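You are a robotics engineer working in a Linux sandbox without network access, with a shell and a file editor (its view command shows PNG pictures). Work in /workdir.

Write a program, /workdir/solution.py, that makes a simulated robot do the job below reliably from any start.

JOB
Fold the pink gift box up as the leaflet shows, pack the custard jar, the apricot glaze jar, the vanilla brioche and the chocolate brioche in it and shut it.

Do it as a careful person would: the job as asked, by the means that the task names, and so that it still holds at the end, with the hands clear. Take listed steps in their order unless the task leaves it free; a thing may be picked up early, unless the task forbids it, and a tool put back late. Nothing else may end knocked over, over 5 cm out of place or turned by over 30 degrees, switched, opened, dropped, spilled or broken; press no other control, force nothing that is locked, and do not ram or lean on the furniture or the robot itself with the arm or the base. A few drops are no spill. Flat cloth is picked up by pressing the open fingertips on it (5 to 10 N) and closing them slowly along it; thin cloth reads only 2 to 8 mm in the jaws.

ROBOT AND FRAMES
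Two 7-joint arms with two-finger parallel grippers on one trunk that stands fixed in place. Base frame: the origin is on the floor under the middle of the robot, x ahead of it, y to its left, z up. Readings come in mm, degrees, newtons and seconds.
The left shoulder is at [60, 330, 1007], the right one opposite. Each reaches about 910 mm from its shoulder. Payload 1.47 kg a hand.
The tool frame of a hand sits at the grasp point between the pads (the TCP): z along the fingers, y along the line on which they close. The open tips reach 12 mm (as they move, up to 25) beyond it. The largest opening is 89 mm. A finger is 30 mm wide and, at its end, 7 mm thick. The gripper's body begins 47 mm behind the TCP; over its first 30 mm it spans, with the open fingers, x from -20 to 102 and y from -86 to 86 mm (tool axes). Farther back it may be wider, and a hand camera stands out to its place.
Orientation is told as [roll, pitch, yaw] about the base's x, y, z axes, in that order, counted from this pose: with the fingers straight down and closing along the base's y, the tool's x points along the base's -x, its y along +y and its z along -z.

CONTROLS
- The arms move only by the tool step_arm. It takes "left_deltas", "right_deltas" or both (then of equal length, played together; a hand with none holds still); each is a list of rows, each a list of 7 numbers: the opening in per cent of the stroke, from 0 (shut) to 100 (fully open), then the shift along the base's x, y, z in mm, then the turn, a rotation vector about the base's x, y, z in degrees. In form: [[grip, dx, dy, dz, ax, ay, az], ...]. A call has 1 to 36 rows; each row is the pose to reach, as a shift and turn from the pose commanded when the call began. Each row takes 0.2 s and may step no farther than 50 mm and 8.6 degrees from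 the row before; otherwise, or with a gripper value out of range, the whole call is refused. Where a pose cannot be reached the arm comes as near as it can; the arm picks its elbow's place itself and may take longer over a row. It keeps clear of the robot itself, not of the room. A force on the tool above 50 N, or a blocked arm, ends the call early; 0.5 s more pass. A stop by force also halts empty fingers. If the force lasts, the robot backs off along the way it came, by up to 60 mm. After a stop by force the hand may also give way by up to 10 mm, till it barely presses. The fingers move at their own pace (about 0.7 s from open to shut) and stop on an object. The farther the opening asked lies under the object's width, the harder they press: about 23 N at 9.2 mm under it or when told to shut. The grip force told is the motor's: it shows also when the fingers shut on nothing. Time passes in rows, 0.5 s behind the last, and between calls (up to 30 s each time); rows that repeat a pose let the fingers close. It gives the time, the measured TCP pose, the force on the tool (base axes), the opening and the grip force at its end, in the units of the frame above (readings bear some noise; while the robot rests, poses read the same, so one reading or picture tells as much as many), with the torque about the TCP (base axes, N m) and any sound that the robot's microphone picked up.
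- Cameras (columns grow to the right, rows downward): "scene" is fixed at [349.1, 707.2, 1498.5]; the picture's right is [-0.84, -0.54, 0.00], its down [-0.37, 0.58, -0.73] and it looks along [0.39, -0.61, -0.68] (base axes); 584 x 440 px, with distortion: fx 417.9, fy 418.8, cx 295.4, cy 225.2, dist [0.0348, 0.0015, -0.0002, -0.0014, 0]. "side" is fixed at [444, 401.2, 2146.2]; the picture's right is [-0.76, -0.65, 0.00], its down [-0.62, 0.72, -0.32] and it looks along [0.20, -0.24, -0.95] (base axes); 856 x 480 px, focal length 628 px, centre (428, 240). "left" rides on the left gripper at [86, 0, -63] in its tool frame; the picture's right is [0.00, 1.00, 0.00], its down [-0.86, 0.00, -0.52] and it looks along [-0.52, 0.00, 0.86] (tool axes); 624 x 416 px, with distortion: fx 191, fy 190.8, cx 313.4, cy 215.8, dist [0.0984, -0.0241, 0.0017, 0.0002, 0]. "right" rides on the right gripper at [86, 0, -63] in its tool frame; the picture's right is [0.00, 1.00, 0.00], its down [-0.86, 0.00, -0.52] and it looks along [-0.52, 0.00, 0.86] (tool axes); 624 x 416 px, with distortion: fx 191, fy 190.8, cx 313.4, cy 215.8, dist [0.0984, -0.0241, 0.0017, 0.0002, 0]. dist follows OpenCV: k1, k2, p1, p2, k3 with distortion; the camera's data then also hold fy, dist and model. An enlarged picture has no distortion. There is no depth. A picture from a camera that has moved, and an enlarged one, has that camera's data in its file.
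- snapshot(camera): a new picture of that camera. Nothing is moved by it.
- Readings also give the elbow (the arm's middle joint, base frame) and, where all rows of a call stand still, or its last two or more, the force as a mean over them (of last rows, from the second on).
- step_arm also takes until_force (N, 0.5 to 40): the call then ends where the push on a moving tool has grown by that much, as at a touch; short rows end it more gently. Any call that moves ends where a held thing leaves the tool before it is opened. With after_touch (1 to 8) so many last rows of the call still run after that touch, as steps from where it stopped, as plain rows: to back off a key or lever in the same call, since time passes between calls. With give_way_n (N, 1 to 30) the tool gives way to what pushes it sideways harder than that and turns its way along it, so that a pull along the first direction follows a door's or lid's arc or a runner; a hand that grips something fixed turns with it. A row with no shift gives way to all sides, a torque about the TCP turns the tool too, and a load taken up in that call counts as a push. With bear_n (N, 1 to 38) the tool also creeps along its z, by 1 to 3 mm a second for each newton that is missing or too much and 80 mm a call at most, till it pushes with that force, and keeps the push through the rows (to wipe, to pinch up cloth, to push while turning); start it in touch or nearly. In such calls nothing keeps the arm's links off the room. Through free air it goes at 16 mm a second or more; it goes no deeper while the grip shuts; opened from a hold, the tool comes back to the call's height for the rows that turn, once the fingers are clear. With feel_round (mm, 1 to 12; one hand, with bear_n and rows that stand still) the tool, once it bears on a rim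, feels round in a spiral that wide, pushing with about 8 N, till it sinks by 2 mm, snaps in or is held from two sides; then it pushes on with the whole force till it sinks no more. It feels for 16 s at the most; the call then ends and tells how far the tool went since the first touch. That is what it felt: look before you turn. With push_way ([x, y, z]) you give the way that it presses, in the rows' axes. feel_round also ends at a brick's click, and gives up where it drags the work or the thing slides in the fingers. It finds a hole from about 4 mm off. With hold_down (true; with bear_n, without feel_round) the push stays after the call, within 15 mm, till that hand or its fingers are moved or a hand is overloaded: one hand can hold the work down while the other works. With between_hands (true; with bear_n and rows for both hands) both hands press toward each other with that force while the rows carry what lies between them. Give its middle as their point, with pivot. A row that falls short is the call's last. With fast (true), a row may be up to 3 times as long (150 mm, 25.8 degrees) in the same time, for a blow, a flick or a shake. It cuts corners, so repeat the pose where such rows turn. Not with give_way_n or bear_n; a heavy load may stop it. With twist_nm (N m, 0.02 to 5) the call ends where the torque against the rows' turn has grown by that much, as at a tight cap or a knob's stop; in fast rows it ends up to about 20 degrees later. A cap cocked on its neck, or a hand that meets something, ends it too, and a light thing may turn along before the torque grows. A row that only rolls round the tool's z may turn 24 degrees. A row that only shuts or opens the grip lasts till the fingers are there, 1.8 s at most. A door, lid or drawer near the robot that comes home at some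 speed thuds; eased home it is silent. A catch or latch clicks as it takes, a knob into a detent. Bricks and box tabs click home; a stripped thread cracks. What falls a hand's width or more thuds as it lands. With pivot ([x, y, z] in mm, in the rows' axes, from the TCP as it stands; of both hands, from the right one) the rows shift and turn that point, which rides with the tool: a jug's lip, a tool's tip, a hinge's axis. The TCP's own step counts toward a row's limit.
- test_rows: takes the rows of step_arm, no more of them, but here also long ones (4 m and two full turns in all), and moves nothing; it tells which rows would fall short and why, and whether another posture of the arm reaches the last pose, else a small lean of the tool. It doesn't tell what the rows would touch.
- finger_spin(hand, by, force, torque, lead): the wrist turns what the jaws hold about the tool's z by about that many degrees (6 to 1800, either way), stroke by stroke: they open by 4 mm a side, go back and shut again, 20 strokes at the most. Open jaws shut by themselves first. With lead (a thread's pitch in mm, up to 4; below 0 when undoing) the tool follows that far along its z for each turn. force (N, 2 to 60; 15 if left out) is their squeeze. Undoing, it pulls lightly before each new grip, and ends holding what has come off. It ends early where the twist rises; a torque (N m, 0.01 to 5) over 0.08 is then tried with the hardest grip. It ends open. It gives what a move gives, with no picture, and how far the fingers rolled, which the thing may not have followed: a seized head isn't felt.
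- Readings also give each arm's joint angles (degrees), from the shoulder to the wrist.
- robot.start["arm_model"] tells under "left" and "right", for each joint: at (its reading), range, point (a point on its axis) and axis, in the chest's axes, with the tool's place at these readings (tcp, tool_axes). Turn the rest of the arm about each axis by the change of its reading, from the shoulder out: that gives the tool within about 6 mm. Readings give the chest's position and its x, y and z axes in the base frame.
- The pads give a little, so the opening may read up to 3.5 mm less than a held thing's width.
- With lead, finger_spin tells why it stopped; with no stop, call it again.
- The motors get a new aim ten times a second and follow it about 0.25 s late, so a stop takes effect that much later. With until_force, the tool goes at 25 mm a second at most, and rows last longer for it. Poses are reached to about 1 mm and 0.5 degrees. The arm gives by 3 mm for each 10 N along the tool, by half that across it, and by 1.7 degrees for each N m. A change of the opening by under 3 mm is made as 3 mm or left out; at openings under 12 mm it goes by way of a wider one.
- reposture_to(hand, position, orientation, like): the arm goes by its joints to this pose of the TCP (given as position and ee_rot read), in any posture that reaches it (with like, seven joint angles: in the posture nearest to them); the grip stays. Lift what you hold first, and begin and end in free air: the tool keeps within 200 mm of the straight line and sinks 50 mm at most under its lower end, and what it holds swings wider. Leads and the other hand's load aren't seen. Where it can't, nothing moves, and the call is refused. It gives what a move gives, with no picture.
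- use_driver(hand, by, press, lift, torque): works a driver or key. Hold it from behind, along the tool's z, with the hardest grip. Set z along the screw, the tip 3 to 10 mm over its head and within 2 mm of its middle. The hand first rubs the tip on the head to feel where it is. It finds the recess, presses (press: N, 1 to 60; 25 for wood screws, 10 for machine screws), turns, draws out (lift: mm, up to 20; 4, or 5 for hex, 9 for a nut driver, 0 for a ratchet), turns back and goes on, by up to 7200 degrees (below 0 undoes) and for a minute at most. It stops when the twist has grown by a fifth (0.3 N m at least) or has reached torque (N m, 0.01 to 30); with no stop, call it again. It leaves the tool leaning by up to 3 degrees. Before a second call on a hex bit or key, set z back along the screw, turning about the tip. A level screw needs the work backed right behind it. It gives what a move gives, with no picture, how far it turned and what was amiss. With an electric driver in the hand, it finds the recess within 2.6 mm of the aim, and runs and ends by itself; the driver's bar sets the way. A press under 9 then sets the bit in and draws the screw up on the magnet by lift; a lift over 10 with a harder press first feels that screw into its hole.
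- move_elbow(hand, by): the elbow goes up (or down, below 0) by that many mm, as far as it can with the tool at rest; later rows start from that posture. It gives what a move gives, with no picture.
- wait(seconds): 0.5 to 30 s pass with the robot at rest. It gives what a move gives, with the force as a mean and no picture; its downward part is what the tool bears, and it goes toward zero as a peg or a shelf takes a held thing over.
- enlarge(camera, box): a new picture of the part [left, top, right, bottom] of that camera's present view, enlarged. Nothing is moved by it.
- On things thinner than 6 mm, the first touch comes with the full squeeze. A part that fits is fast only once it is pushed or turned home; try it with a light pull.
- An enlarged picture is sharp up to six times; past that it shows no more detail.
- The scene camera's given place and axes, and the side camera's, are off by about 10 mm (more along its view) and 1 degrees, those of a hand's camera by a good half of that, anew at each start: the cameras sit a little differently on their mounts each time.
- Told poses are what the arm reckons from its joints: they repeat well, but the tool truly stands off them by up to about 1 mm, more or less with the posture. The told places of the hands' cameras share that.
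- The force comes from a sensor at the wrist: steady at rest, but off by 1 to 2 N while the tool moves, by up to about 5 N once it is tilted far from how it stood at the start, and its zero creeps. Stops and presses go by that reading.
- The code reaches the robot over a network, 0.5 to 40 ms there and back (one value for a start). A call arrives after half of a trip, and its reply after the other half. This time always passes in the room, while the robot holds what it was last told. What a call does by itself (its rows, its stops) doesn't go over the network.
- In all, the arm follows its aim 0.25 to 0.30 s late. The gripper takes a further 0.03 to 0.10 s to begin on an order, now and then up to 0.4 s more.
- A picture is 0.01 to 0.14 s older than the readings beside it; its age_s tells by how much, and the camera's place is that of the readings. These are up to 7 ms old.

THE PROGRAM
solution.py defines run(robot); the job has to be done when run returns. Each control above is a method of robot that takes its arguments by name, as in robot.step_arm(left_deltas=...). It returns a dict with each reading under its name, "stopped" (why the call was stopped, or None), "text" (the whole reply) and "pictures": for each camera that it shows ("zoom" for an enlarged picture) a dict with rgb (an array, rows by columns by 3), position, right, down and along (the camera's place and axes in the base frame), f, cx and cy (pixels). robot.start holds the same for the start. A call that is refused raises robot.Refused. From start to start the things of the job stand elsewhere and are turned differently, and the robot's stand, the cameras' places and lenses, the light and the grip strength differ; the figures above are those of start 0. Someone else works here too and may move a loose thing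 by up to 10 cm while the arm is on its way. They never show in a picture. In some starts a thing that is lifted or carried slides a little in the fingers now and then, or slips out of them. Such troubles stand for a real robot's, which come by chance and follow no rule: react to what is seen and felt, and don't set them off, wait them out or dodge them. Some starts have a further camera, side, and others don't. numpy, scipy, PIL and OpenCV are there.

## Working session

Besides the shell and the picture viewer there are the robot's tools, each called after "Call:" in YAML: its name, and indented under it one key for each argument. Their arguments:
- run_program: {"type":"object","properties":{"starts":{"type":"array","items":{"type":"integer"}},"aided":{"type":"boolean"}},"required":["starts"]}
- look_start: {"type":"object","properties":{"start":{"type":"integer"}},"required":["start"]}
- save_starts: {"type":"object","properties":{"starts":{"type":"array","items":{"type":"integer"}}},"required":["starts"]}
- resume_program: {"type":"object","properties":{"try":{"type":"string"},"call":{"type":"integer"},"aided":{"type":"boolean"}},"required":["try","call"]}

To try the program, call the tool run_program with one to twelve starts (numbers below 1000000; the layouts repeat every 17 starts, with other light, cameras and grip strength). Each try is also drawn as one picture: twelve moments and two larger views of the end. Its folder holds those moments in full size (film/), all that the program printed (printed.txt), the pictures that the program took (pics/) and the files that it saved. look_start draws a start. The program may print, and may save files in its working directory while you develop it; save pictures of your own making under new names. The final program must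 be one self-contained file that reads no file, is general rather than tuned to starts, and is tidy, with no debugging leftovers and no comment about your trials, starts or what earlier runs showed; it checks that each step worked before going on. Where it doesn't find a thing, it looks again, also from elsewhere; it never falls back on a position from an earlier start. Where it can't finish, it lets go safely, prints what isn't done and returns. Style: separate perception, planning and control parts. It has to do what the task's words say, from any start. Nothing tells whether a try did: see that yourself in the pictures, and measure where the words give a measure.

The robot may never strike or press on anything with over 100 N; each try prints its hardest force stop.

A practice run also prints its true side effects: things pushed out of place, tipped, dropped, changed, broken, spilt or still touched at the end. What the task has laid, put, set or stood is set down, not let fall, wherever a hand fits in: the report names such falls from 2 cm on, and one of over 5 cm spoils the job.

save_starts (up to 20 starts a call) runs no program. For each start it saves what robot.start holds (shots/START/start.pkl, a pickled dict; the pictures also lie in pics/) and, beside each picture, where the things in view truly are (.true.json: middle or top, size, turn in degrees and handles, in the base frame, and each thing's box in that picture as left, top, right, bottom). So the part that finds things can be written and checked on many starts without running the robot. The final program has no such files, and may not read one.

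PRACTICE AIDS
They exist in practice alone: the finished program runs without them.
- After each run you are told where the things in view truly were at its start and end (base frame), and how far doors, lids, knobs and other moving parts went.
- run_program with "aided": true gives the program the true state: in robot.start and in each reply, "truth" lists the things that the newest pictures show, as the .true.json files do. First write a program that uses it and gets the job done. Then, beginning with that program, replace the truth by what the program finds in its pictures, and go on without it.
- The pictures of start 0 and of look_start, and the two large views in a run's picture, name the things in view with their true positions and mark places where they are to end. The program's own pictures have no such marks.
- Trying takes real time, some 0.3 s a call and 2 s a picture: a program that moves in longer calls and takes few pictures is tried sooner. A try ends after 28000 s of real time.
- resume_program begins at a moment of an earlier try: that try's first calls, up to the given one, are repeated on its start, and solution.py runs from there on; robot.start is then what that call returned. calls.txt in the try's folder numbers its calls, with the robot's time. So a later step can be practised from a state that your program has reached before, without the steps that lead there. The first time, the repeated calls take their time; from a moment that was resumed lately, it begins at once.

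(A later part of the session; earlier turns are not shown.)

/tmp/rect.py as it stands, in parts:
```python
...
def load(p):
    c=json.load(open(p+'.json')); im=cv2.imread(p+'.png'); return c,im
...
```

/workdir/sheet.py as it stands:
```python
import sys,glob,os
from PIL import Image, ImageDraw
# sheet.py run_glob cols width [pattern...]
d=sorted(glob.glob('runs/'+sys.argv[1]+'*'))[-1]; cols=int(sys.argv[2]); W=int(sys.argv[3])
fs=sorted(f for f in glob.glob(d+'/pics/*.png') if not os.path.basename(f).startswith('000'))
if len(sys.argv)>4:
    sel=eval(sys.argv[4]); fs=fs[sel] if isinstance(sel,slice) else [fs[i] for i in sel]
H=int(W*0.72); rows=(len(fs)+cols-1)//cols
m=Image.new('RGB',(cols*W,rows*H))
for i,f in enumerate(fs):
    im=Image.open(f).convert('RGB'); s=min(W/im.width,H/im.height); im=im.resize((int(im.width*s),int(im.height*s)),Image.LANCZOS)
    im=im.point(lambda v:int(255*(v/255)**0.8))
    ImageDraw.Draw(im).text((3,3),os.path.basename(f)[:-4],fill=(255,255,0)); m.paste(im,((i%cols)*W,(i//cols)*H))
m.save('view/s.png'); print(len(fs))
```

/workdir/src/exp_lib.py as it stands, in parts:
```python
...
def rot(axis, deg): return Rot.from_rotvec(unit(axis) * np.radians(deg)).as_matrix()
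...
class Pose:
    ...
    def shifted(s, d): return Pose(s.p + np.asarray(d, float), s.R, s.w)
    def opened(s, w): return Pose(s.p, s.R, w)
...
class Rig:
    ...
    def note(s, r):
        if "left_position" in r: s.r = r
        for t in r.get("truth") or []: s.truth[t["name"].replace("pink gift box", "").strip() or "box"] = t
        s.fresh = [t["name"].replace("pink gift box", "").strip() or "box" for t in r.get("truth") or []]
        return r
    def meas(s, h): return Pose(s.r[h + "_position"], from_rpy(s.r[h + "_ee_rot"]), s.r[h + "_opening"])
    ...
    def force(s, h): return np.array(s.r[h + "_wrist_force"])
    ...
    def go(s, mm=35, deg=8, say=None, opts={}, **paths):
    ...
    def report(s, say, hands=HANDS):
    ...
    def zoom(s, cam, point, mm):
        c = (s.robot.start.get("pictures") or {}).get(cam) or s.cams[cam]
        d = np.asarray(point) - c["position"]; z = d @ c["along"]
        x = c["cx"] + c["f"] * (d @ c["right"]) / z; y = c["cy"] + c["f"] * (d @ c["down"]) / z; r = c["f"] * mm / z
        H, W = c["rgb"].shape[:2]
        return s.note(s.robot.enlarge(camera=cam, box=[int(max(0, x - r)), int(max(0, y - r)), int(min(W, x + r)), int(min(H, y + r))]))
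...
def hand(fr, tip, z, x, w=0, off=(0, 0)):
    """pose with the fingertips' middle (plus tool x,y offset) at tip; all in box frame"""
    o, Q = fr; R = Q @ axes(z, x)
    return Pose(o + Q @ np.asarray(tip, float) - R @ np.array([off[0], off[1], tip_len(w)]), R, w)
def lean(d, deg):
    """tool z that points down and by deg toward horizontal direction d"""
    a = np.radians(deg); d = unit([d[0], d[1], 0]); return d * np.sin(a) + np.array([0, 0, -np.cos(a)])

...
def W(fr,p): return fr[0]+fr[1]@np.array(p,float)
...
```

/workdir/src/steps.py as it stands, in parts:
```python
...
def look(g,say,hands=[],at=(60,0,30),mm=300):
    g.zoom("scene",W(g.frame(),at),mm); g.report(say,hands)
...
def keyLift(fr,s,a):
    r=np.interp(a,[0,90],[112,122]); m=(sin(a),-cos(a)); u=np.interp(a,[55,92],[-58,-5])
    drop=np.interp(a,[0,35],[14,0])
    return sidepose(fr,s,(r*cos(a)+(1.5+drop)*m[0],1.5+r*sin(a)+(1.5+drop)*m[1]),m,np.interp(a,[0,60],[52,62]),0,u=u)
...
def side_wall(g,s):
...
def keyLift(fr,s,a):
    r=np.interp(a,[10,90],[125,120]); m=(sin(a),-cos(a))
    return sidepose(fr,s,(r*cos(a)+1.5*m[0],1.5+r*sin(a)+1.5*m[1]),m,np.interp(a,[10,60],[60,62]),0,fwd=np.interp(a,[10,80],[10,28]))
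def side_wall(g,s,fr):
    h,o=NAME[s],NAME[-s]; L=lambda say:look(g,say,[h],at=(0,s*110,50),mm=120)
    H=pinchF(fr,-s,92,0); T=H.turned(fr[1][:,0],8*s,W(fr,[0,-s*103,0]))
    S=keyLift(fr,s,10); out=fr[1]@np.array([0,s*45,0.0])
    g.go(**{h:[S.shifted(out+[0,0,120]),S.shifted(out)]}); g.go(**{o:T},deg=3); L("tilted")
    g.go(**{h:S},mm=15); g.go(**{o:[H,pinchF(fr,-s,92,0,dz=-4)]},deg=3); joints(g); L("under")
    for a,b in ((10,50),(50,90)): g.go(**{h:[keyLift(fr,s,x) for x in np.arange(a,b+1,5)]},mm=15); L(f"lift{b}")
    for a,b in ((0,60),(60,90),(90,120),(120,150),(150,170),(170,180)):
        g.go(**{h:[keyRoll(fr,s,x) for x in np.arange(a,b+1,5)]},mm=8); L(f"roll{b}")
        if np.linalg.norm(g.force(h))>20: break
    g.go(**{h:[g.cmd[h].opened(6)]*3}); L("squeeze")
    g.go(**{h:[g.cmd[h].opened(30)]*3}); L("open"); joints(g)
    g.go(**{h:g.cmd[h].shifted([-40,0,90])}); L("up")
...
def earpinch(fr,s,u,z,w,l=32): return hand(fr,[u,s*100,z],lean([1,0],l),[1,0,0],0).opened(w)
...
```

View /workdir/view/s.png

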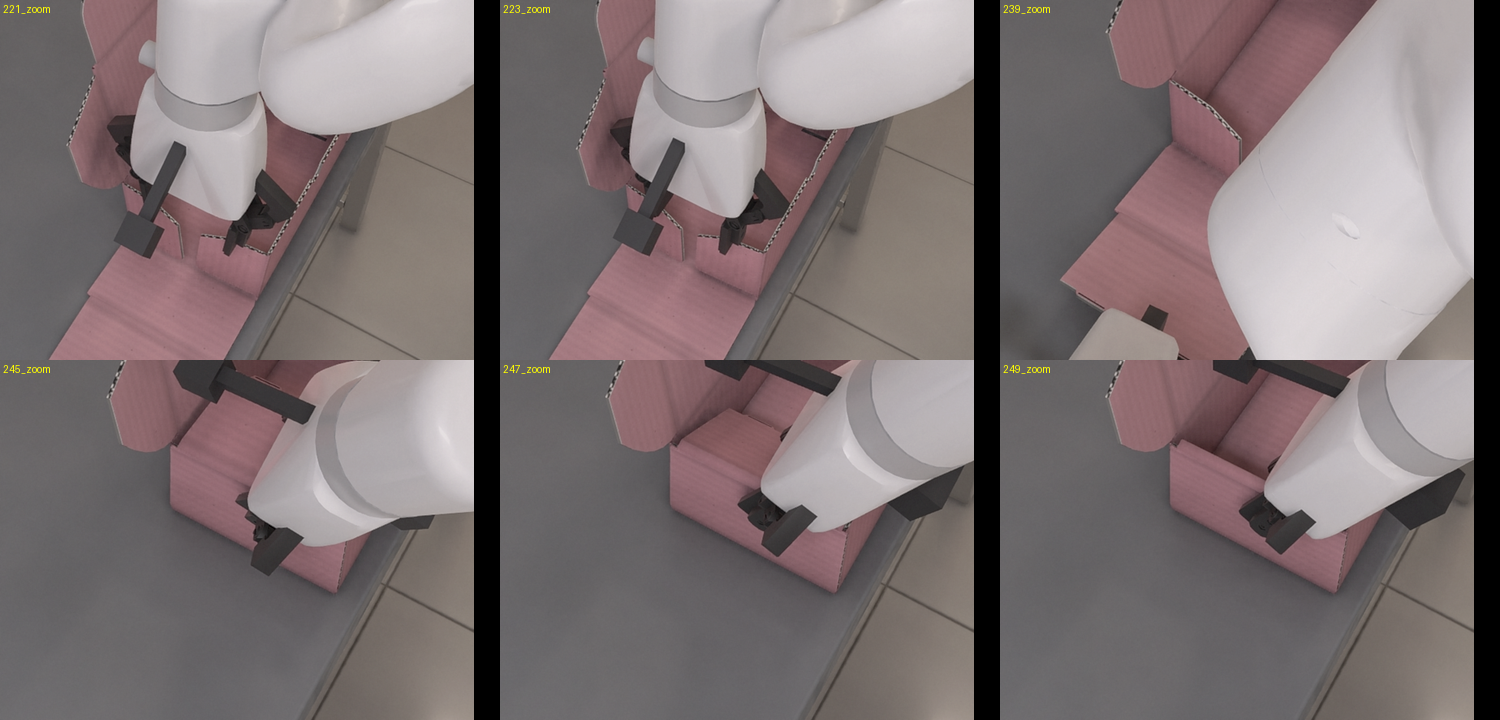

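Call:
resume_program:
  try: "026_start0"
  call: 220
  aided: true

```text
start 0: the program ran to its end; ended at 560 s after 13 calls; force stops 0; side effects: giftbox right front ear is still touched; giftbox right back ear is still touched; giftbox left inner is still touched; picture: runs/027_start0/film.png
truly, at the start (base frame, mm): pink gift box middle [562.0, 131.0, 741.0], turned -84.0 degrees; custard jar middle [673.0, -223.0, 774.0], turned -175.0 degrees; pink gift box inside top [566.0, 132.0, 743.0], turned -84.0 degrees; apricot glaze jar middle [771.0, -304.0, 774.0], turned -175.0 degrees; vanilla brioche middle [762.0, -215.0, 774.0], turned 5.0 degrees; chocolate brioche middle [681.0, -313.0, 774.0], turned 5.0 degrees; pink gift box front wall middle [463.0, 121.0, 741.0], turned to 0.0 degrees (shut 90.0, open 0.0); pink gift box right front ear middle [477.0, -7.0, 741.0], turned to 0.0 degrees (shut 90.0, open 0.0); pink gift box left front ear middle [451.0, 249.0, 741.0], turned to -0.0 degrees (shut 90.0, open 0.0); pink gift box right outer wall middle [576.0, -7.0, 741.0], turned to 0.0 degrees (shut 90.0, open 0.0); pink gift box left outer wall middle [548.0, 270.0, 741.0], turned to 0.0 degrees (shut 90.0, open 0.0); pink gift box right wall top middle [580.0, -46.0, 741.0], turned to 0.0 degrees (shut 90.0, open 0.0); pink gift box back wall middle [661.0, 141.0, 741.0], turned to -0.0 degrees (shut 90.0, open 0.0); pink gift box left wall top middle [544.0, 308.0, 741.0], turned to 0.0 degrees (shut 90.0, open 0.0); pink gift box right inner wall middle [584.0, -84.0, 741.0], turned to 0.0 degrees (shut 90.0, open 0.0); pink gift box right back ear middle [673.0, 13.0, 741.0], turned to 0.0 degrees (shut 90.0, open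 0.0)
truly, at the end (base frame, mm): pink gift box middle [543.0, 192.0, 742.0], turned -89.0 degrees; custard jar middle [673.0, -223.0, 774.0], turned -175.0 degrees; pink gift box inside top [547.0, 192.0, 743.0], turned -89.0 degrees; apricot glaze jar middle [771.0, -304.0, 774.0], turned -175.0 degrees; vanilla brioche middle [762.0, -215.0, 774.0], turned 5.0 degrees; chocolate brioche middle [681.0, -313.0, 774.0], turned 5.0 degrees; pink gift box left inner wall middle [542.0, 282.0, 782.0], turned to 106.6 degrees (shut 90.0, open 0.0); pink gift box left outer wall middle [542.0, 296.0, 777.0], turned to 89.3 degrees (shut 90.0, open 0.0); pink gift box left front ear middle [508.0, 292.0, 775.0], turned to 89.6 degrees (shut 90.0, open 0.0); pink gift box left wall top middle [542.0, 293.0, 814.0], turned to 60.1 degrees (shut 90.0, open 0.0); pink gift box right front ear middle [510.0, 92.0, 775.0], turned to 89.4 degrees (shut 90.0, open 0.0); pink gift box right back ear middle [581.0, 93.0, 777.0], turned to 89.3 degrees (shut 90.0, open 0.0); pink gift box left back ear middle [579.0, 293.0, 777.0], turned to 89.5 degrees (shut 90.0, open 0.0); pink gift box right outer wall middle [544.0, 53.0, 742.0], turned to 0.6 degrees (shut 90.0, open 0.0); pink gift box right wall top middle [545.0, 15.0, 742.0], turned to 0.1 degrees (shut 90.0, open 0.0); pink gift box front wall middle [480.0, 192.0, 777.0], turned to 91.1 degrees (shut 90.0, open 0.0)
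truly, parts that move: pink gift box front wall turns from 90 (shut) to 0 (open) degrees: 0 at the start, 0 to 92.1 on the way, 91.1 at the end; pink gift box right front ear turns from 90 (shut) to 0 (open) degrees: 0 at the start, 0 to 90.5 on the way, 89.4 at the end; pink gift box left front ear turns from 90 (shut) to 0 (open) degrees: -0 at the start, -0 to 89.8 on the way, 89.6 at the end; pink gift box right outer wall turns from 90 (shut) to 0 (open) degrees: 0 at the start, 0 to 8.8 on the way, 0.6 at the end; pink gift box left outer wall turns from 90 (shut) to 0 (open) degrees: 0 at the start, 0 to 90.2 on the way, 89.3 at the end; pink gift box right wall top turns from 90 (shut) to 0 (open) degrees: 0 at the start, 0 to 0.1 on the way, 0.1 at the end; pink gift box back wall turns from 90 (shut) to 0 (open) degrees: -0 at the start, -0 to 87 on the way, 86.9 at the end; pink gift box left wall top turns from 90 (shut) to 0 (open) degrees: 0 at the start, 0 to 69.5 on the way, 60.1 at the end
down0 #4 lF(-4.1,0.5,12.9) e(-0.1,0.1,4.9) w9.1 g15.4 rF(0.5,-0.9,0.1) | 544,191,742 y-90 t0 FW=91 LBE=90 LFE=90 LIW=111 LOW=90 LWT=69 RBE=90 RFE=90
down1 #6 lF(-3.3,1.2,12.8) e(0.8,0.0,6.0) w9.1 g10.8 rF(0.5,-1.0,0.1) | 544,191,742 y-90 t0 FW=91 LBE=90 LFE=90 LIW=111 LOW=90 LWT=69 RBE=90 RFE=90
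down2 #8 lF(-1.9,1.0,13.3) e(1.7,0.0,7.2) w9.1 g11.6 rF(0.3,-1.0,0.0) | 544,191,742 y-90 t0 FW=91 LBE=90 LFE=90 LIW=111 LOW=90 LWT=69 RBE=90 RFE=90
down3 #10 lF(-1.5,1.4,15.5) e(2.1,-0.2,8.1) w9.1 g11.2 rF(0.4,-0.9,0.0) | 544,191,742 y-90 t0 FW=91 LBE=90 LFE=90 LIW=111 LOW=90 LWT=69 RBE=90 RFE=90
up #12 lF(0.4,1.2,0.4) w9.1 g11.2 rF(-0.7,-1.3,1.5) | 543,191,744 y-89 t1 FW=91 LBE=90 LFE=90 LIW=112 LOW=90 LWT=68 RBE=90 RFE=90
open #14 lF(0.6,-1.7,0.7) rF(-0.7,1.6,0.2) | 543,192,742 y-89 t0 FW=91 LBE=90 LFE=90 LIW=107 LOW=89 LWT=60 RBE=89 RFE=89
```

```bash
cd /workdir; python - <<'E'
import json,glob
seen={}
for f in sorted(glob.glob('shots/*/pics/*.true.json'))+sorted(glob.glob('runs/02*/pics/*.true.json')):
    d=json.load(open(f)); L=d if isinstance(d,list) else d.get('things',d)
    for t in L:
        if t['name'] not in seen: seen[t['name']]=t
for n,t in seen.items():
    if 'right' not in n: print({k:v for k,v in t.items() if k not in('box',)})
E
python sheet.py 027_start0 2 800 "[4,6]"
```

```text
{'name': 'pink gift box', 'centre': [562.0, 131.0, 741.0], 'size': [206.0, 128.0, 3.0], 'yaw': -84.0, 'tilt': 0, 'foot_top_z': [740.0, 743.0]}
{'name': 'custard jar', 'centre': [673.0, -223.0, 774.0], 'size': [45.0, 45.0, 44.0], 'yaw': -175.0, 'tilt': 0, 'foot_top_z': [752.0, 796.0]}
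{'name': 'pink gift box inside', 'top': [566.0, 132.0, 743.0], 'size': [162.0, 101.0], 'yaw': -84.0}
{'name': 'apricot glaze jar', 'centre': [771.0, -304.0, 774.0], 'size': [45.0, 45.0, 44.0], 'yaw': -175.0, 'tilt': 0, 'foot_top_z': [752.0, 796.0]}
{'name': 'vanilla brioche', 'centre': [762.0, -215.0, 774.0], 'size': [54.0, 54.0, 44.0], 'yaw': 5.0, 'tilt': 0, 'foot_top_z': [752.0, 796.0]}
{'name': 'chocolate brioche', 'centre': [681.0, -313.0, 774.0], 'size': [54.0, 54.0, 44.0], 'yaw': 5.0, 'tilt': 0, 'foot_top_z': [752.0, 796.0]}
{'name': 'pink gift box front wall', 'centre': [463.0, 121.0, 741.0], 'moves': 'turns', 'axis': [-0.1, 0.99, 0.0], 'pivot': [498.0, 125.0, 741.0], 'now': 0.0, 'shut_open': [90.0, 0.0]}
{'name': 'pink gift box left front ear', 'centre': [451.0, 249.0, 741.0], 'handles': [[453.0, 273.0, 741.0]], 'moves': 'turns', 'axis': [0.99, 0.1, 0.0], 'pivot': [452.0, 221.0, 741.0], 'now': -0.0, 'shut_open': [90.0, 0.0]}
{'name': 'pink gift box left outer wall', 'centre': [548.0, 270.0, 741.0], 'moves': 'turns', 'axis': [0.99, 0.1, 0.0], 'pivot': [552.0, 234.0, 741.0], 'now': 0.0, 'shut_open': [90.0, 0.0]}
{'name': 'pink gift box back wall', 'centre': [661.0, 141.0, 741.0], 'moves': 'turns', 'axis': [0.1, -0.99, 0.0], 'pivot': [626.0, 138.0, 741.0], 'now': -0.0, 'shut_open': [90.0, 0.0]}
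{'name': 'pink gift box left wall top', 'centre': [544.0, 308.0, 741.0], 'moves': 'turns', 'axis': [0.99, 0.1, 0.0], 'pivot': [544.0, 305.0, 741.0], 'now': 0.0, 'shut_open': [90.0, 0.0]}
{'name': 'small serving board', 'centre': [583.0, -207.0, 746.0], 'size': [180.0, 180.0, 12.0], 'yaw': -140.0, 'tilt': 0, 'foot_top_z': [740.0, 752.0]}
{'name': 'pink gift box lid', 'centre': [709.0, 84.0, 741.0], 'moves': 'turns', 'axis': [-0.79, -0.61, 0.0], 'pivot': [671.0, 134.0, 741.0], 'now': 0.0, 'shut_open': [90.0, 0.0]}
{'name': 'pink gift box left back ear', 'centre': [640.0, 338.0, 741.0], 'handles': [[643.0, 361.0, 741.0]], 'moves': 'turns', 'axis': [0.96, -0.28, 0.0], 'pivot': [634.0, 309.0, 741.0], 'now': 0.0, 'shut_open': [90.0, 0.0]}
{'name': 'pink gift box left lid wing', 'centre': [734.0, 300.0, 741.0], 'handles': [[753.0, 323.0, 741.0]], 'moves': 'turns', 'axis': [0.96, -0.28, 0.0], 'pivot': [724.0, 275.0, 741.0], 'now': 0.0, 'shut_open': [90.0, 0.0]}
{'name': 'pink gift box left inner wall', 'centre': [475.0, 526.0, 741.0], 'handles': [[463.0, 551.0, 741.0]], 'moves': 'turns', 'axis': [0.9, 0.43, 0.0], 'pivot': [490.0, 495.0, 741.0], 'now': 0.0, 'shut_open': [90.0, 0.0]}
2
```

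View /workdir/view/s.png

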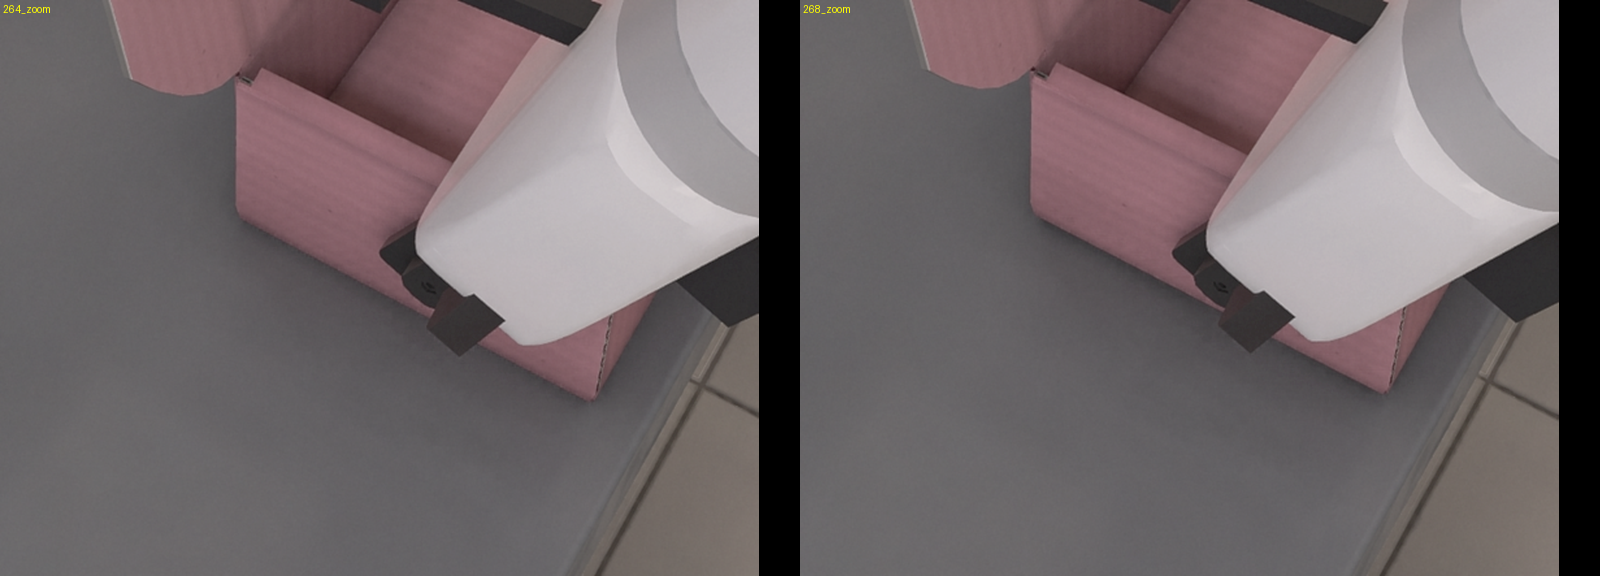

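```bash
cd /workdir; grep -n "" runs/026_start0/calls.txt | sed -n '190,200p' | cut -c1-100
python - <<'E'
import re
s=open('src/steps.py').read()
s=s.replace("for a,b in ((10,50),(50,90)): g.go(**{h:[keyLift(fr,s,x) for x in np.arange(a,b+1,5)]},mm=15); L(f\"lift{b}\")\n    for a,b in ((0,90),(90,120),(120,150),(150,170),(170,180)):","g.go(**{h:[keyLift(fr,s,x) for x in np.arange(10,91,5)]},mm=15)\n    for a,b in ((0,90),(90,150),(150,170),(170,180)):")
open('src/steps.py','w').write(s)
E
cat > /tmp/e.py <<'E'
def run(robot):
    g = Rig(robot); g.cams={"scene":g.note(robot.snapshot(camera="scene"))["pictures"]["scene"]}
    g.cmd["right"].w=0; g.cmd["right"]=g.cmd["right"]
    fr=(np.array([544,191.5,740.0]),np.eye(3)); L=lambda say:look(g,say,["left"],at=(0,0,40),mm=170)
    def T(z,w): return hand(fr,[-1,103,z],lean([0,-1],0),[0,1,0],w)
    g.cmd["right"]=earpinch((np.array([543,191,740.0]),rot([0,0,1],0)),-1,7,28,0).shifted([0,0,-3])
    g.go(right=g.cmd["right"].shifted([0,0,3]),left=[T(100,88),T(80,88)])
    g.go(left=T(63,88),mm=3); L("press")
    g.go(right=[g.cmd["right"].opened(25)]*3); L("ropen")
    for z,w in ((62,78),(61,68)):
        g.go(left=[T(z,w)]*2); L(f"w{w}")
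    g.go(right=[g.cmd["right"].opened(0)]*4); L("pinched")
    g.go(left=T(90,68)); g.go(left=T(150,68)); g.go(right=g.cmd["right"].shifted([0,0,-3])); L("left up")
    side_wall(g,1,fr)
E
cat src/exp_lib.py src/steps.py /tmp/e.py > solution.py
```

```text
190:190 518.5 s step_arm
191:191 518.5 s enlarge
192:192 521.6 s step_arm
193:193 523.3 s step_arm
194:194 523.3 s enlarge
195:195 524.2 s step_arm
196:196 525.1 s step_arm
197:197 525.9 s step_arm
198:198 525.9 s enlarge
199:199 530.0 s step_arm
200:200 531.3 s step_arm
```

Call:
resume_program:
  try: "026_start0"
  call: 198
  aided: true

```text
start 0: the program ran to its end; ended at 563 s after 37 calls; force stops 0; side effects: giftbox right front ear is still touched; giftbox right back ear is still touched; picture: runs/028_start0/film.png
truly, at the start (base frame, mm): pink gift box middle [562.0, 131.0, 741.0], turned -84.0 degrees; custard jar middle [673.0, -223.0, 774.0], turned -175.0 degrees; pink gift box inside top [566.0, 132.0, 743.0], turned -84.0 degrees; apricot glaze jar middle [771.0, -304.0, 774.0], turned -175.0 degrees; vanilla brioche middle [762.0, -215.0, 774.0], turned 5.0 degrees; chocolate brioche middle [681.0, -313.0, 774.0], turned 5.0 degrees; pink gift box front wall middle [463.0, 121.0, 741.0], turned to 0.0 degrees (shut 90.0, open 0.0); pink gift box right front ear middle [477.0, -7.0, 741.0], turned to 0.0 degrees (shut 90.0, open 0.0); pink gift box left front ear middle [451.0, 249.0, 741.0], turned to -0.0 degrees (shut 90.0, open 0.0); pink gift box right outer wall middle [576.0, -7.0, 741.0], turned to 0.0 degrees (shut 90.0, open 0.0); pink gift box left outer wall middle [548.0, 270.0, 741.0], turned to 0.0 degrees (shut 90.0, open 0.0); pink gift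 box right wall top middle [580.0, -46.0, 741.0], turned to 0.0 degrees (shut 90.0, open 0.0); pink gift box back wall middle [661.0, 141.0, 741.0], turned to -0.0 degrees (shut 90.0, open 0.0); pink gift box left wall top middle [544.0, 308.0, 741.0], turned to 0.0 degrees (shut 90.0, open 0.0); pink gift box right inner wall middle [584.0, -84.0, 741.0], turned to 0.0 degrees (shut 90.0, open 0.0); pink gift box right back ear middle [673.0, 13.0, 741.0], turned to 0.0 degrees (shut 90.0, open 0.0)
truly, at the end (base frame, mm): pink gift box middle [543.0, 193.0, 741.0], turned -90.0 degrees; custard jar middle [673.0, -223.0, 774.0], turned -175.0 degrees; pink gift box inside top [547.0, 193.0, 743.0], turned -90.0 degrees; apricot glaze jar middle [771.0, -304.0, 774.0], turned -175.0 degrees; vanilla brioche middle [762.0, -215.0, 774.0], turned 5.0 degrees; chocolate brioche middle [681.0, -313.0, 774.0], turned 5.0 degrees; pink gift box right front ear middle [510.0, 93.0, 775.0], turned to 89.8 degrees (shut 90.0, open 0.0); pink gift box right back ear middle [579.0, 94.0, 776.0], turned to 89.8 degrees (shut 90.0, open 0.0); pink gift box right outer wall middle [544.0, 54.0, 742.0], turned to 0.5 degrees (shut 90.0, open 0.0); pink gift box left inner wall middle [543.0, 312.0, 821.0], turned to 59.6 degrees (shut 90.0, open 0.0); pink gift box right wall top middle [544.0, 16.0, 742.0], turned to 0.1 degrees (shut 90.0, open 0.0); pink gift box left front ear middle [508.0, 294.0, 775.0], turned to 88.2 degrees (shut 90.0, open 0.0); pink gift box left wall top middle [542.0, 342.0, 800.0], turned to 39.0 degrees (shut 90.0, open 0.0); pink gift box front wall middle [480.0, 193.0, 777.0], turned to 91.3 degrees (shut 90.0, open 0.0); pink gift box right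 lid wing middle [620.0, 75.0, 875.0], turned to 0.0 degrees (shut 90.0, open 0.0); pink gift box back wall middle [608.0, 194.0, 777.0], turned to 89.3 degrees (shut 90.0, open 0.0)
truly, parts that move: pink gift box front wall turns from 90 (shut) to 0 (open) degrees: 0 at the start, 0 to 92.1 on the way, 91.3 at the end; pink gift box right front ear turns from 90 (shut) to 0 (open) degrees: 0 at the start, 0 to 90.4 on the way, 89.8 at the end; pink gift box left front ear turns from 90 (shut) to 0 (open) degrees: -0 at the start, -0 to 89.7 on the way, 88.2 at the end; pink gift box right outer wall turns from 90 (shut) to 0 (open) degrees: 0 at the start, 0 to 9 on the way, 0.5 at the end; pink gift box left outer wall turns from 90 (shut) to 0 (open) degrees: 0 at the start, 0 to 90.1 on the way, 89.1 at the end; pink gift box right wall top turns from 90 (shut) to 0 (open) degrees: 0 at the start, 0 to 0.1 on the way, 0.1 at the end; pink gift box back wall turns from 90 (shut) to 0 (open) degrees: -0 at the start, -0 to 90.5 on the way, 89.3 at the end; pink gift box left wall top turns from 90 (shut) to 0 (open) degrees: 0 at the start, 0 to 69.3 on the way, 39 at the end
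press #5 lF(-3.4,-0.1,12.8) e(1.4,-0.2,5.8) w89.6 g2.4 rF(0.8,0.2,0.2) | 544,191,742 y-90 t0 FW=92 LBE=82 LFE=86 LLW=4 RBE=90 RFE=90
ropen #7 lF(-3.0,-0.2,12.7) e(1.6,-0.2,5.7) w89.6 g3.6 rF(-0.1,0.1,0.2) | 544,191,742 y-90 t0 FW=92 LBE=82 LFE=86 LLW=4 RBE=81 RFE=90
w78 #9 lF(-1.9,-0.5,12.4) e(2.5,0.0,6.0) w80.8 g5.5 rF(0.0,0.0,0.2) | 544,191,742 y-90 t0 FW=92 LBE=81 LFE=86 LLW=4 RBE=81 RFE=89
w68 #11 lF(-2.7,-0.6,13.6) e(2.2,0.0,6.6) w70.3 g5.5 rF(0.0,0.1,0.2) | 544,191,742 y-90 t0 FW=92 LBE=82 LFE=86 LLW=2 RBE=81 RFE=88
pinched #13 lF(-2.5,-0.4,13.6) e(2.3,0.1,6.6) w70.3 g5.5 rF(0.0,-0.9,0.2) | 545,191,742 y-90 t0 FW=92 LBE=82 LFE=86 LLW=2 RBE=90 RFE=89
   ! stopped in row 1 (left hand): the held thing left the tool; the commanded pose is now the measured one
left up #17 lF(0.1,-0.5,0.2) rF(-1.1,-0.9,4.4) | 545,192,741 y-90 t0 BW=90 FW=92 LLW=4 lid=-9 RBE=90 RFE=90
tilted #20 lF(-0.3,-0.1,0.1) rF(0.2,0.4,0.4) | 544,189,758 y-90 t9 BW=90 FW=92 RBE=90 RFE=90 ROW=9
     ('l', [-3, 45, -36, 106, 71, 87, -72], 1183) ('r', [84, 46, -42, 109, 8, 15, 50], 1184)
under #23 lF(-0.4,0.1,-0.2) rF(-0.3,-0.9,5.0) | 545,191,742 y-90 t0 BW=90 FW=92 LIW=5 LOW=9 LWT=5 RBE=90 RFE=90
roll90 #26 lF(-0.5,0.7,2.9) w55.6 g0.5 rF(0.2,-0.3,4.8) | 544,191,741 y-90 t0 LBE=90 LFE=90 LIW=18 LLW=4 LOW=90 LWT=68 RBE=90 RFE=90
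roll150 #28 lF(-0.4,0.2,3.3) w31.8 g1.6 rF(-0.3,-0.5,5.6) | 544,191,741 y-90 t0 FW=91 LBE=90 LFE=90 LIW=79 LOW=90 LWT=69 RBE=90 RFE=90
roll170 #30 lF(0.5,0.8,3.2) w17.8 g1.9 rF(-0.1,-0.7,5.3) | 544,191,741 y-90 t0 FW=91 LBE=90 LFE=90 LIW=100 LOW=90 LWT=69 RBE=90 RFE=90
roll180 #32 lF(-0.6,0.8,2.9) w10.8 g2.0 rF(-0.2,-0.6,5.2) | 544,191,741 y-90 t0 FW=91 LBE=90 LFE=90 LIW=109 LOW=90 LWT=69 RBE=90 RFE=90
squeeze #34 lF(0.8,0.9,1.4) w9.1 g10.7 rF(-0.4,-0.6,5.3) | 544,191,741 y-90 t0 FW=91 LBE=90 LFE=90 LIW=111 LOW=90 LWT=69 RBE=90 RFE=90
open #36 lF(-0.1,-1.9,0.3) rF(-0.1,-0.3,5.0) | 544,191,741 y-90 t0 FW=91 LBE=90 LFE=90 LIW=101 LOW=89 LWT=64 RBE=90 RFE=90
     ('l', [38, 17, -20, 138, 94, -4, -75], 1273) ('r', [84, 46, -42, 109, 8, 15, 50], 1183)
up #38 lF(0.0,-0.2,0.4) rF(0.0,1.3,4.3) | 543,193,741 y-90 t0 BW=89 FW=91 LFE=88 LIW=60 LWT=39 RBE=90 RFE=90
```

```bash
cd /workdir
cat > /tmp/e.py <<'E'
def run(robot):
    g = Rig(robot); g.cams={"scene":g.note(robot.snapshot(camera="scene"))["pictures"]["scene"]}
    fr=(np.array([544,191.5,740.0]),np.eye(3))
    def L(say):
        g.zoom("scene",W(fr,(64,-20,40)),25); b=g.truth["back wall"]["now"]; g.zoom("scene",W(fr,(-64,-20,40)),25); print("BW",b,"FW",g.truth["front wall"]["now"],end=" "); g.report(say,["left"])
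    def T(z,w): return hand(fr,[-1,103,z],lean([0,-1],0),[0,1,0],w)
    g.cmd["left"]=T(61,68); g.cmd["right"].w=25; L("start")
    for z,w in ((61,60),(61,64),(61,68)):
        g.go(left=[T(z,w)]*2); L(f"w{w}")
    g.go(right=[g.cmd["right"].opened(0)]*4); L("pinched")
    g.go(left=T(90,68)); g.go(left=T(150,68)); g.go(right=g.cmd["right"].shifted([0,0,-3])); L("left up")
    side_wall(g,1,fr)
E
cat src/exp_lib.py src/steps.py /tmp/e.py > solution.py;  sed -n '205,210p' runs/028_start0/calls.txt
```

```text
205 531.6 s step_arm
206 531.6 s enlarge
207 532.5 s step_arm
208 532.5 s enlarge
209 534.3 s step_arm
210 534.3 s enlarge
```

Call:
resume_program:
  try: "028_start0"
  call: 208
  aided: true

```text
start 0: the program crashed; ended at 533 s after 2 calls; force stops 0; side effects: giftbox left front ear is still touched; giftbox left back ear is still touched; giftbox left dust is still touched; picture: runs/029_start0/film.png
truly, at the start (base frame, mm): pink gift box middle [562.0, 131.0, 741.0], turned -84.0 degrees; custard jar middle [673.0, -223.0, 774.0], turned -175.0 degrees; pink gift box inside top [566.0, 132.0, 743.0], turned -84.0 degrees; apricot glaze jar middle [771.0, -304.0, 774.0], turned -175.0 degrees; vanilla brioche middle [762.0, -215.0, 774.0], turned 5.0 degrees; chocolate brioche middle [681.0, -313.0, 774.0], turned 5.0 degrees; pink gift box front wall middle [463.0, 121.0, 741.0], turned to 0.0 degrees (shut 90.0, open 0.0); pink gift box right front ear middle [477.0, -7.0, 741.0], turned to 0.0 degrees (shut 90.0, open 0.0); pink gift box left front ear middle [451.0, 249.0, 741.0], turned to -0.0 degrees (shut 90.0, open 0.0); pink gift box right outer wall middle [576.0, -7.0, 741.0], turned to 0.0 degrees (shut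 90.0, open 0.0); pink gift box left outer wall middle [548.0, 270.0, 741.0], turned to 0.0 degrees (shut 90.0, open 0.0); pink gift box right wall top middle [580.0, -46.0, 741.0], turned to 0.0 degrees (shut 90.0, open 0.0); pink gift box back wall middle [661.0, 141.0, 741.0], turned to -0.0 degrees (shut 90.0, open 0.0); pink gift box left wall top middle [544.0, 308.0, 741.0], turned to 0.0 degrees (shut 90.0, open 0.0); pink gift box right inner wall middle [584.0, -84.0, 741.0], turned to 0.0 degrees (shut 90.0, open 0.0); pink gift box right back ear middle [673.0, 13.0, 741.0], turned to 0.0 degrees (shut 90.0, open 0.0)
truly, at the end (base frame, mm): pink gift box middle [544.0, 191.0, 742.0], turned -90.0 degrees; custard jar middle [673.0, -223.0, 774.0], turned -175.0 degrees; pink gift box inside top [548.0, 191.0, 743.0], turned -90.0 degrees; apricot glaze jar middle [771.0, -304.0, 774.0], turned -175.0 degrees; vanilla brioche middle [762.0, -215.0, 774.0], turned 5.0 degrees; chocolate brioche middle [681.0, -313.0, 774.0], turned 5.0 degrees; pink gift box right front ear middle [510.0, 91.0, 775.0], turned to 88.5 degrees (shut 90.0, open 0.0); pink gift box right back ear middle [579.0, 86.0, 775.0], turned to 80.8 degrees (shut 90.0, open 0.0); pink gift box right outer wall middle [543.0, 52.0, 742.0], turned to 0.0 degrees (shut 90.0, open 0.0); pink gift box left back ear middle [580.0, 295.0, 775.0], turned to 81.6 degrees (shut 90.0, open 0.0); pink gift box left front ear middle [511.0, 293.0, 775.0], turned to 86.1 degrees (shut 90.0, open 0.0); pink gift box right wall top middle [543.0, 13.0, 742.0], turned to 0.0 degrees (shut 90.0, open 0.0); pink gift box left outer wall middle [545.0, 330.0, 742.0], turned to 0.0 degrees (shut 90.0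, open 0.0); pink gift box left lid wing middle [624.0, 309.0, 874.0], turned to 2.4 degrees (shut 90.0, open 0.0); pink gift box left wall top middle [546.0, 369.0, 742.0], turned to 0.0 degrees (shut 90.0, open 0.0); pink gift box front wall middle [482.0, 192.0, 777.0], turned to 92.1 degrees (shut 90.0, open 0.0)
truly, parts that move: pink gift box front wall turns from 90 (shut) to 0 (open) degrees: 0 at the start, 0 to 92.1 on the way, 92.1 at the end; pink gift box right front ear turns from 90 (shut) to 0 (open) degrees: 0 at the start, 0 to 89.7 on the way, 88.5 at the end; pink gift box left front ear turns from 90 (shut) to 0 (open) degrees: -0 at the start, -0 to 86.2 on the way, 86.1 at the end; pink gift box right outer wall turns from 90 (shut) to 0 (open) degrees: 0 at the start, 0 to 0 on the way, 0 at the end; pink gift box left outer wall turns from 90 (shut) to 0 (open) degrees: 0 at the start, 0 to 0.1 on the way, 0 at the end; pink gift box right wall top turns from 90 (shut) to 0 (open) degrees: 0 at the start, 0 to 0 on the way, 0 at the end; pink gift box back wall turns from 90 (shut) to 0 (open) degrees: -0 at the start, -0 to 87 on the way, 87 at the end; pink gift box left wall top turns from 90 (shut) to 0 (open) degrees: 0 at the start, 0 to 0 on the way, 0 at the end
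Traceback (most recent call last):
  File "solution.py", line 311, in run
    g.cmd["left"]=T(61,68); g.cmd["right"].w=25; L("start")
                                                 ~^^^^^^^^^
  File "solution.py", line 309, in L
    g.zoom("scene",W(fr,(64,-20,40)),25); b=g.truth["back wall"]["now"]; g.zoom("scene",W(fr,(-64,-20,40)),25); print("BW",b,"FW",g.truth["front wall"]["now"],end=" "); g.report(say,["left"])
                                            ~~~~~~~^^^^^^^^^^^^^
KeyError: 'back wall'
```

```bash
cd /workdir; cat >> src/steps.py <<'E'
def peek(g,*names):
    got={}; ab=lambda n: "".join(w[0] for w in n.split()).upper() if n!="lid" else n
    for cam in ("right","left","side","scene"):
        try: g.note(g.robot.snapshot(camera=cam))
        except Exception: continue
        got.update({ab(n):g.truth[n]["now"] for n in g.fresh if "now" in g.truth[n]})
        if all(n in got for n in names): break
    return " ".join(f"{n}={got.get(n)}" for n in names)
E
python - <<'E'
s=open('/tmp/e.py').read()
a=s.index("        g.zoom(\"scene\",W(fr,(64"); b=s.index("    def T(")
s=s[:a]+"        print(say,peek(g,'FW','BW'),g.force('left'),g.meas('left').w)\n"+s[b:]
open('/tmp/e.py','w').write(s)
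E
cat src/exp_lib.py src/steps.py /tmp/e.py > solution.py
```

```text
(no output)
```

Call:
resume_program:
  try: "028_start0"
  call: 208
  aided: true

```text
start 0: the program ran to its end; ended at 569 s after 50 calls; force stops 0; side effects: giftbox right front ear is still touched; giftbox right back ear is still touched; picture: runs/030_start0/film.png
truly, at the start (base frame, mm): pink gift box middle [562.0, 131.0, 741.0], turned -84.0 degrees; custard jar middle [673.0, -223.0, 774.0], turned -175.0 degrees; pink gift box inside top [566.0, 132.0, 743.0], turned -84.0 degrees; apricot glaze jar middle [771.0, -304.0, 774.0], turned -175.0 degrees; vanilla brioche middle [762.0, -215.0, 774.0], turned 5.0 degrees; chocolate brioche middle [681.0, -313.0, 774.0], turned 5.0 degrees; pink gift box front wall middle [463.0, 121.0, 741.0], turned to 0.0 degrees (shut 90.0, open 0.0); pink gift box right front ear middle [477.0, -7.0, 741.0], turned to 0.0 degrees (shut 90.0, open 0.0); pink gift box left front ear middle [451.0, 249.0, 741.0], turned to -0.0 degrees (shut 90.0, open 0.0); pink gift box right outer wall middle [576.0, -7.0, 741.0], turned to 0.0 degrees (shut 90.0, open 0.0); pink gift box left outer wall middle [548.0, 270.0, 741.0], turned to 0.0 degrees (shut 90.0, open 0.0); pink gift box right wall top middle [580.0, -46.0, 741.0], turned to 0.0 degrees (shut 90.0, open 0.0); pink gift box back wall middle [661.0, 141.0, 741.0], turned to -0.0 degrees (shut 90.0, open 0.0); pink gift box left wall top middle [544.0, 308.0, 741.0], turned to 0.0 degrees (shut 90.0, open 0.0); pink gift box right inner wall middle [584.0, -84.0, 741.0], turned to 0.0 degrees (shut 90.0, open 0.0); pink gift box right back ear middle [673.0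, 13.0, 741.0], turned to 0.0 degrees (shut 90.0, open 0.0)
truly, at the end (base frame, mm): pink gift box middle [544.0, 192.0, 742.0], turned -90.0 degrees; custard jar middle [673.0, -223.0, 774.0], turned -175.0 degrees; pink gift box inside top [548.0, 192.0, 743.0], turned -90.0 degrees; apricot glaze jar middle [771.0, -304.0, 774.0], turned -175.0 degrees; vanilla brioche middle [762.0, -215.0, 774.0], turned 5.0 degrees; chocolate brioche middle [681.0, -313.0, 774.0], turned 5.0 degrees; pink gift box right front ear middle [510.0, 92.0, 775.0], turned to 90.0 degrees (shut 90.0, open 0.0); pink gift box right back ear middle [580.0, 92.0, 776.0], turned to 90.0 degrees (shut 90.0, open 0.0); pink gift box right outer wall middle [544.0, 53.0, 742.0], turned to 0.5 degrees (shut 90.0, open 0.0); pink gift box left inner wall middle [544.0, 309.0, 820.0], turned to 61.3 degrees (shut 90.0, open 0.0); pink gift box right wall top middle [544.0, 14.0, 742.0], turned to 0.0 degrees (shut 90.0, open 0.0); pink gift box left front ear middle [510.0, 293.0, 775.0], turned to 88.0 degrees (shut 90.0, open 0.0); pink gift box left wall top middle [545.0, 340.0, 800.0], turned to 39.4 degrees (shut 90.0, open 0.0); pink gift box front wall middle [481.0, 192.0, 777.0], turned to 91.1 degrees (shut 90.0, open 0.0); pink gift box right lid wing middle [621.0, 73.0, 875.0], turned to 0.0 degrees (shut 90.0, open 0.0); pink gift box back wall middle [609.0, 192.0, 777.0], turned to 88.6 degrees (shut 90.0, open 0.0)
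truly, parts that move: pink gift box front wall turns from 90 (shut) to 0 (open) degrees: 0 at the start, 0 to 92.1 on the way, 91.1 at the end; pink gift box right front ear turns from 90 (shut) to 0 (open) degrees: 0 at the start, 0 to 90.6 on the way, 90 at the end; pink gift box left front ear turns from 90 (shut) to 0 (open) degrees: -0 at the start, -0 to 89.8 on the way, 88 at the end; pink gift box right outer wall turns from 90 (shut) to 0 (open) degrees: 0 at the start, 0 to 9.1 on the way, 0.5 at the end; pink gift box left outer wall turns from 90 (shut) to 0 (open) degrees: 0 at the start, 0 to 90.2 on the way, 89.1 at the end; pink gift box right wall top turns from 90 (shut) to 0 (open) degrees: 0 at the start, 0 to 0 on the way, 0 at the end; pink gift box back wall turns from 90 (shut) to 0 (open) degrees: -0 at the start, -0 to 89 on the way, 88.6 at the end; pink gift box left wall top turns from 90 (shut) to 0 (open) degrees: 0 at the start, 0 to 69.2 on the way, 39.4 at the end
start FW=92.1 BW=None [-2.7 -0.6 13.6] 70.3
w60 FW=92.1 BW=None [-2.  -0.3 12.8] 62.3
w64 FW=92.1 BW=None [-0.4  0.3 10.2] 65.5
w68 FW=91.5 BW=None [ 0.1 -0.4  8.9] 70.7
pinched FW=91.5 BW=None [ 0.4 -0.4  8.6] 70.3
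left up FW=91.5 BW=88.9 [ 0.  -0.7  0.4] 68.9
tilted #33 lF(-0.7,-0.2,0.2) rF(0.5,0.2,0.8) | 544,189,758 y-90 t9 BW=89 FW=92 RBE=90 RFE=90 ROW=9
     ('l', [-3, 45, -36, 107, 71, 87, -72], 1184) ('r', [84, 46, -42, 109, 8, 15, 50], 1184)
under #36 lF(-0.4,0.4,-0.2) rF(0.1,-0.4,5.3) | 545,191,742 y-90 t0 BW=89 FW=92 LIW=4 LOW=10 LWT=5 RBE=90 RFE=90
roll90 #39 lF(0.3,1.2,3.1) e(0.3,0.1,1.5) rF(-0.7,-0.7,5.2) | 544,191,741 y-90 t0 LBE=90 LFE=90 LIW=18 LLW=4 LOW=90 LWT=68 RBE=91 RFE=91
roll150 #41 lF(0.4,0.0,3.6) rF(-0.8,-1.0,5.7) | 544,191,741 y-90 t0 FW=91 LBE=90 LFE=90 LIW=81 LOW=90 LWT=69 RBE=90 RFE=90
   ! stopped in row 5 (left hand): the held thing left the tool; the commanded pose is now the measured one
roll170 #43 lF(0.6,0.0,0.5) w17.8 g1.9 rF(-0.6,-0.7,1.4) | 544,191,742 y-90 t0 FW=91 LBE=90 LFE=90 LIW=100 LOW=90 LWT=68 RBE=90 RFE=90
   ! stopped in row 3 (left hand): the held thing left the tool; the commanded pose is now the measured one
roll180 #45 lF(0.1,0.2,1.0) rF(-0.3,-0.6,0.2) | 544,191,742 y-90 t0 FW=91 LBE=90 LFE=90 LIW=109 LOW=90 LWT=69 RBE=90 RFE=90
squeeze #47 lF(-0.4,0.7,0.6) w9.1 g15.3 rF(0.6,-1.0,0.3) | 545,191,742 y-90 t0 FW=91 LBE=90 LFE=90 LIW=111 LOW=90 LWT=69 RBE=90 RFE=90
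open #49 lF(0.4,-1.5,1.1) rF(-0.6,1.9,0.4) | 544,193,742 y-90 t0 FW=91 LBE=90 LFE=90 LIW=102 LOW=89 LWT=63 RBE=89 RFE=89
     ('l', [38, 16, -20, 138, 94, -4, -75], 1274) ('r', [84, 46, -42, 109, 8, 15, 50], 1184)
up #51 lF(-0.3,-0.3,0.4) rF(-0.1,0.1,0.9) | 544,192,742 y-90 t0 BW=89 FW=91 LFE=88 LIW=61 LWT=39 RBE=90 RFE=90
```

```bash
cd /workdir; cat > /tmp/e.py <<'E'
def run(robot):
    g = Rig(robot); g.cams={"scene":g.note(robot.snapshot(camera="scene"))["pictures"]["scene"]}
    fr=(np.array([544,191.5,740.0]),np.eye(3))
    def L(say): print(say,peek(g,'FW','BW'),g.force('left'),g.meas('left').w)
    def T(z,w,u=-1): return hand(fr,[u,103,z],lean([0,-1],0),[0,1,0],w)
    g.cmd["left"]=T(61,68); g.cmd["right"].w=25
    for z,w,u in ((61,60,-1),(61,66,-2),(61,66,-4.5)):
        g.go(left=[T(z,w,u)]*2)
    L("set")
    g.go(right=[g.cmd["right"].opened(0)]*4)
    g.go(left=T(90,66,-4.5)); g.go(left=T(150,66)); g.go(right=g.cmd["right"].shifted([0,0,-3])); L("left up")
    side_wall(g,1,fr)
E
cat src/exp_lib.py src/steps.py /tmp/e.py > solution.py
```

```text
(no output)
```

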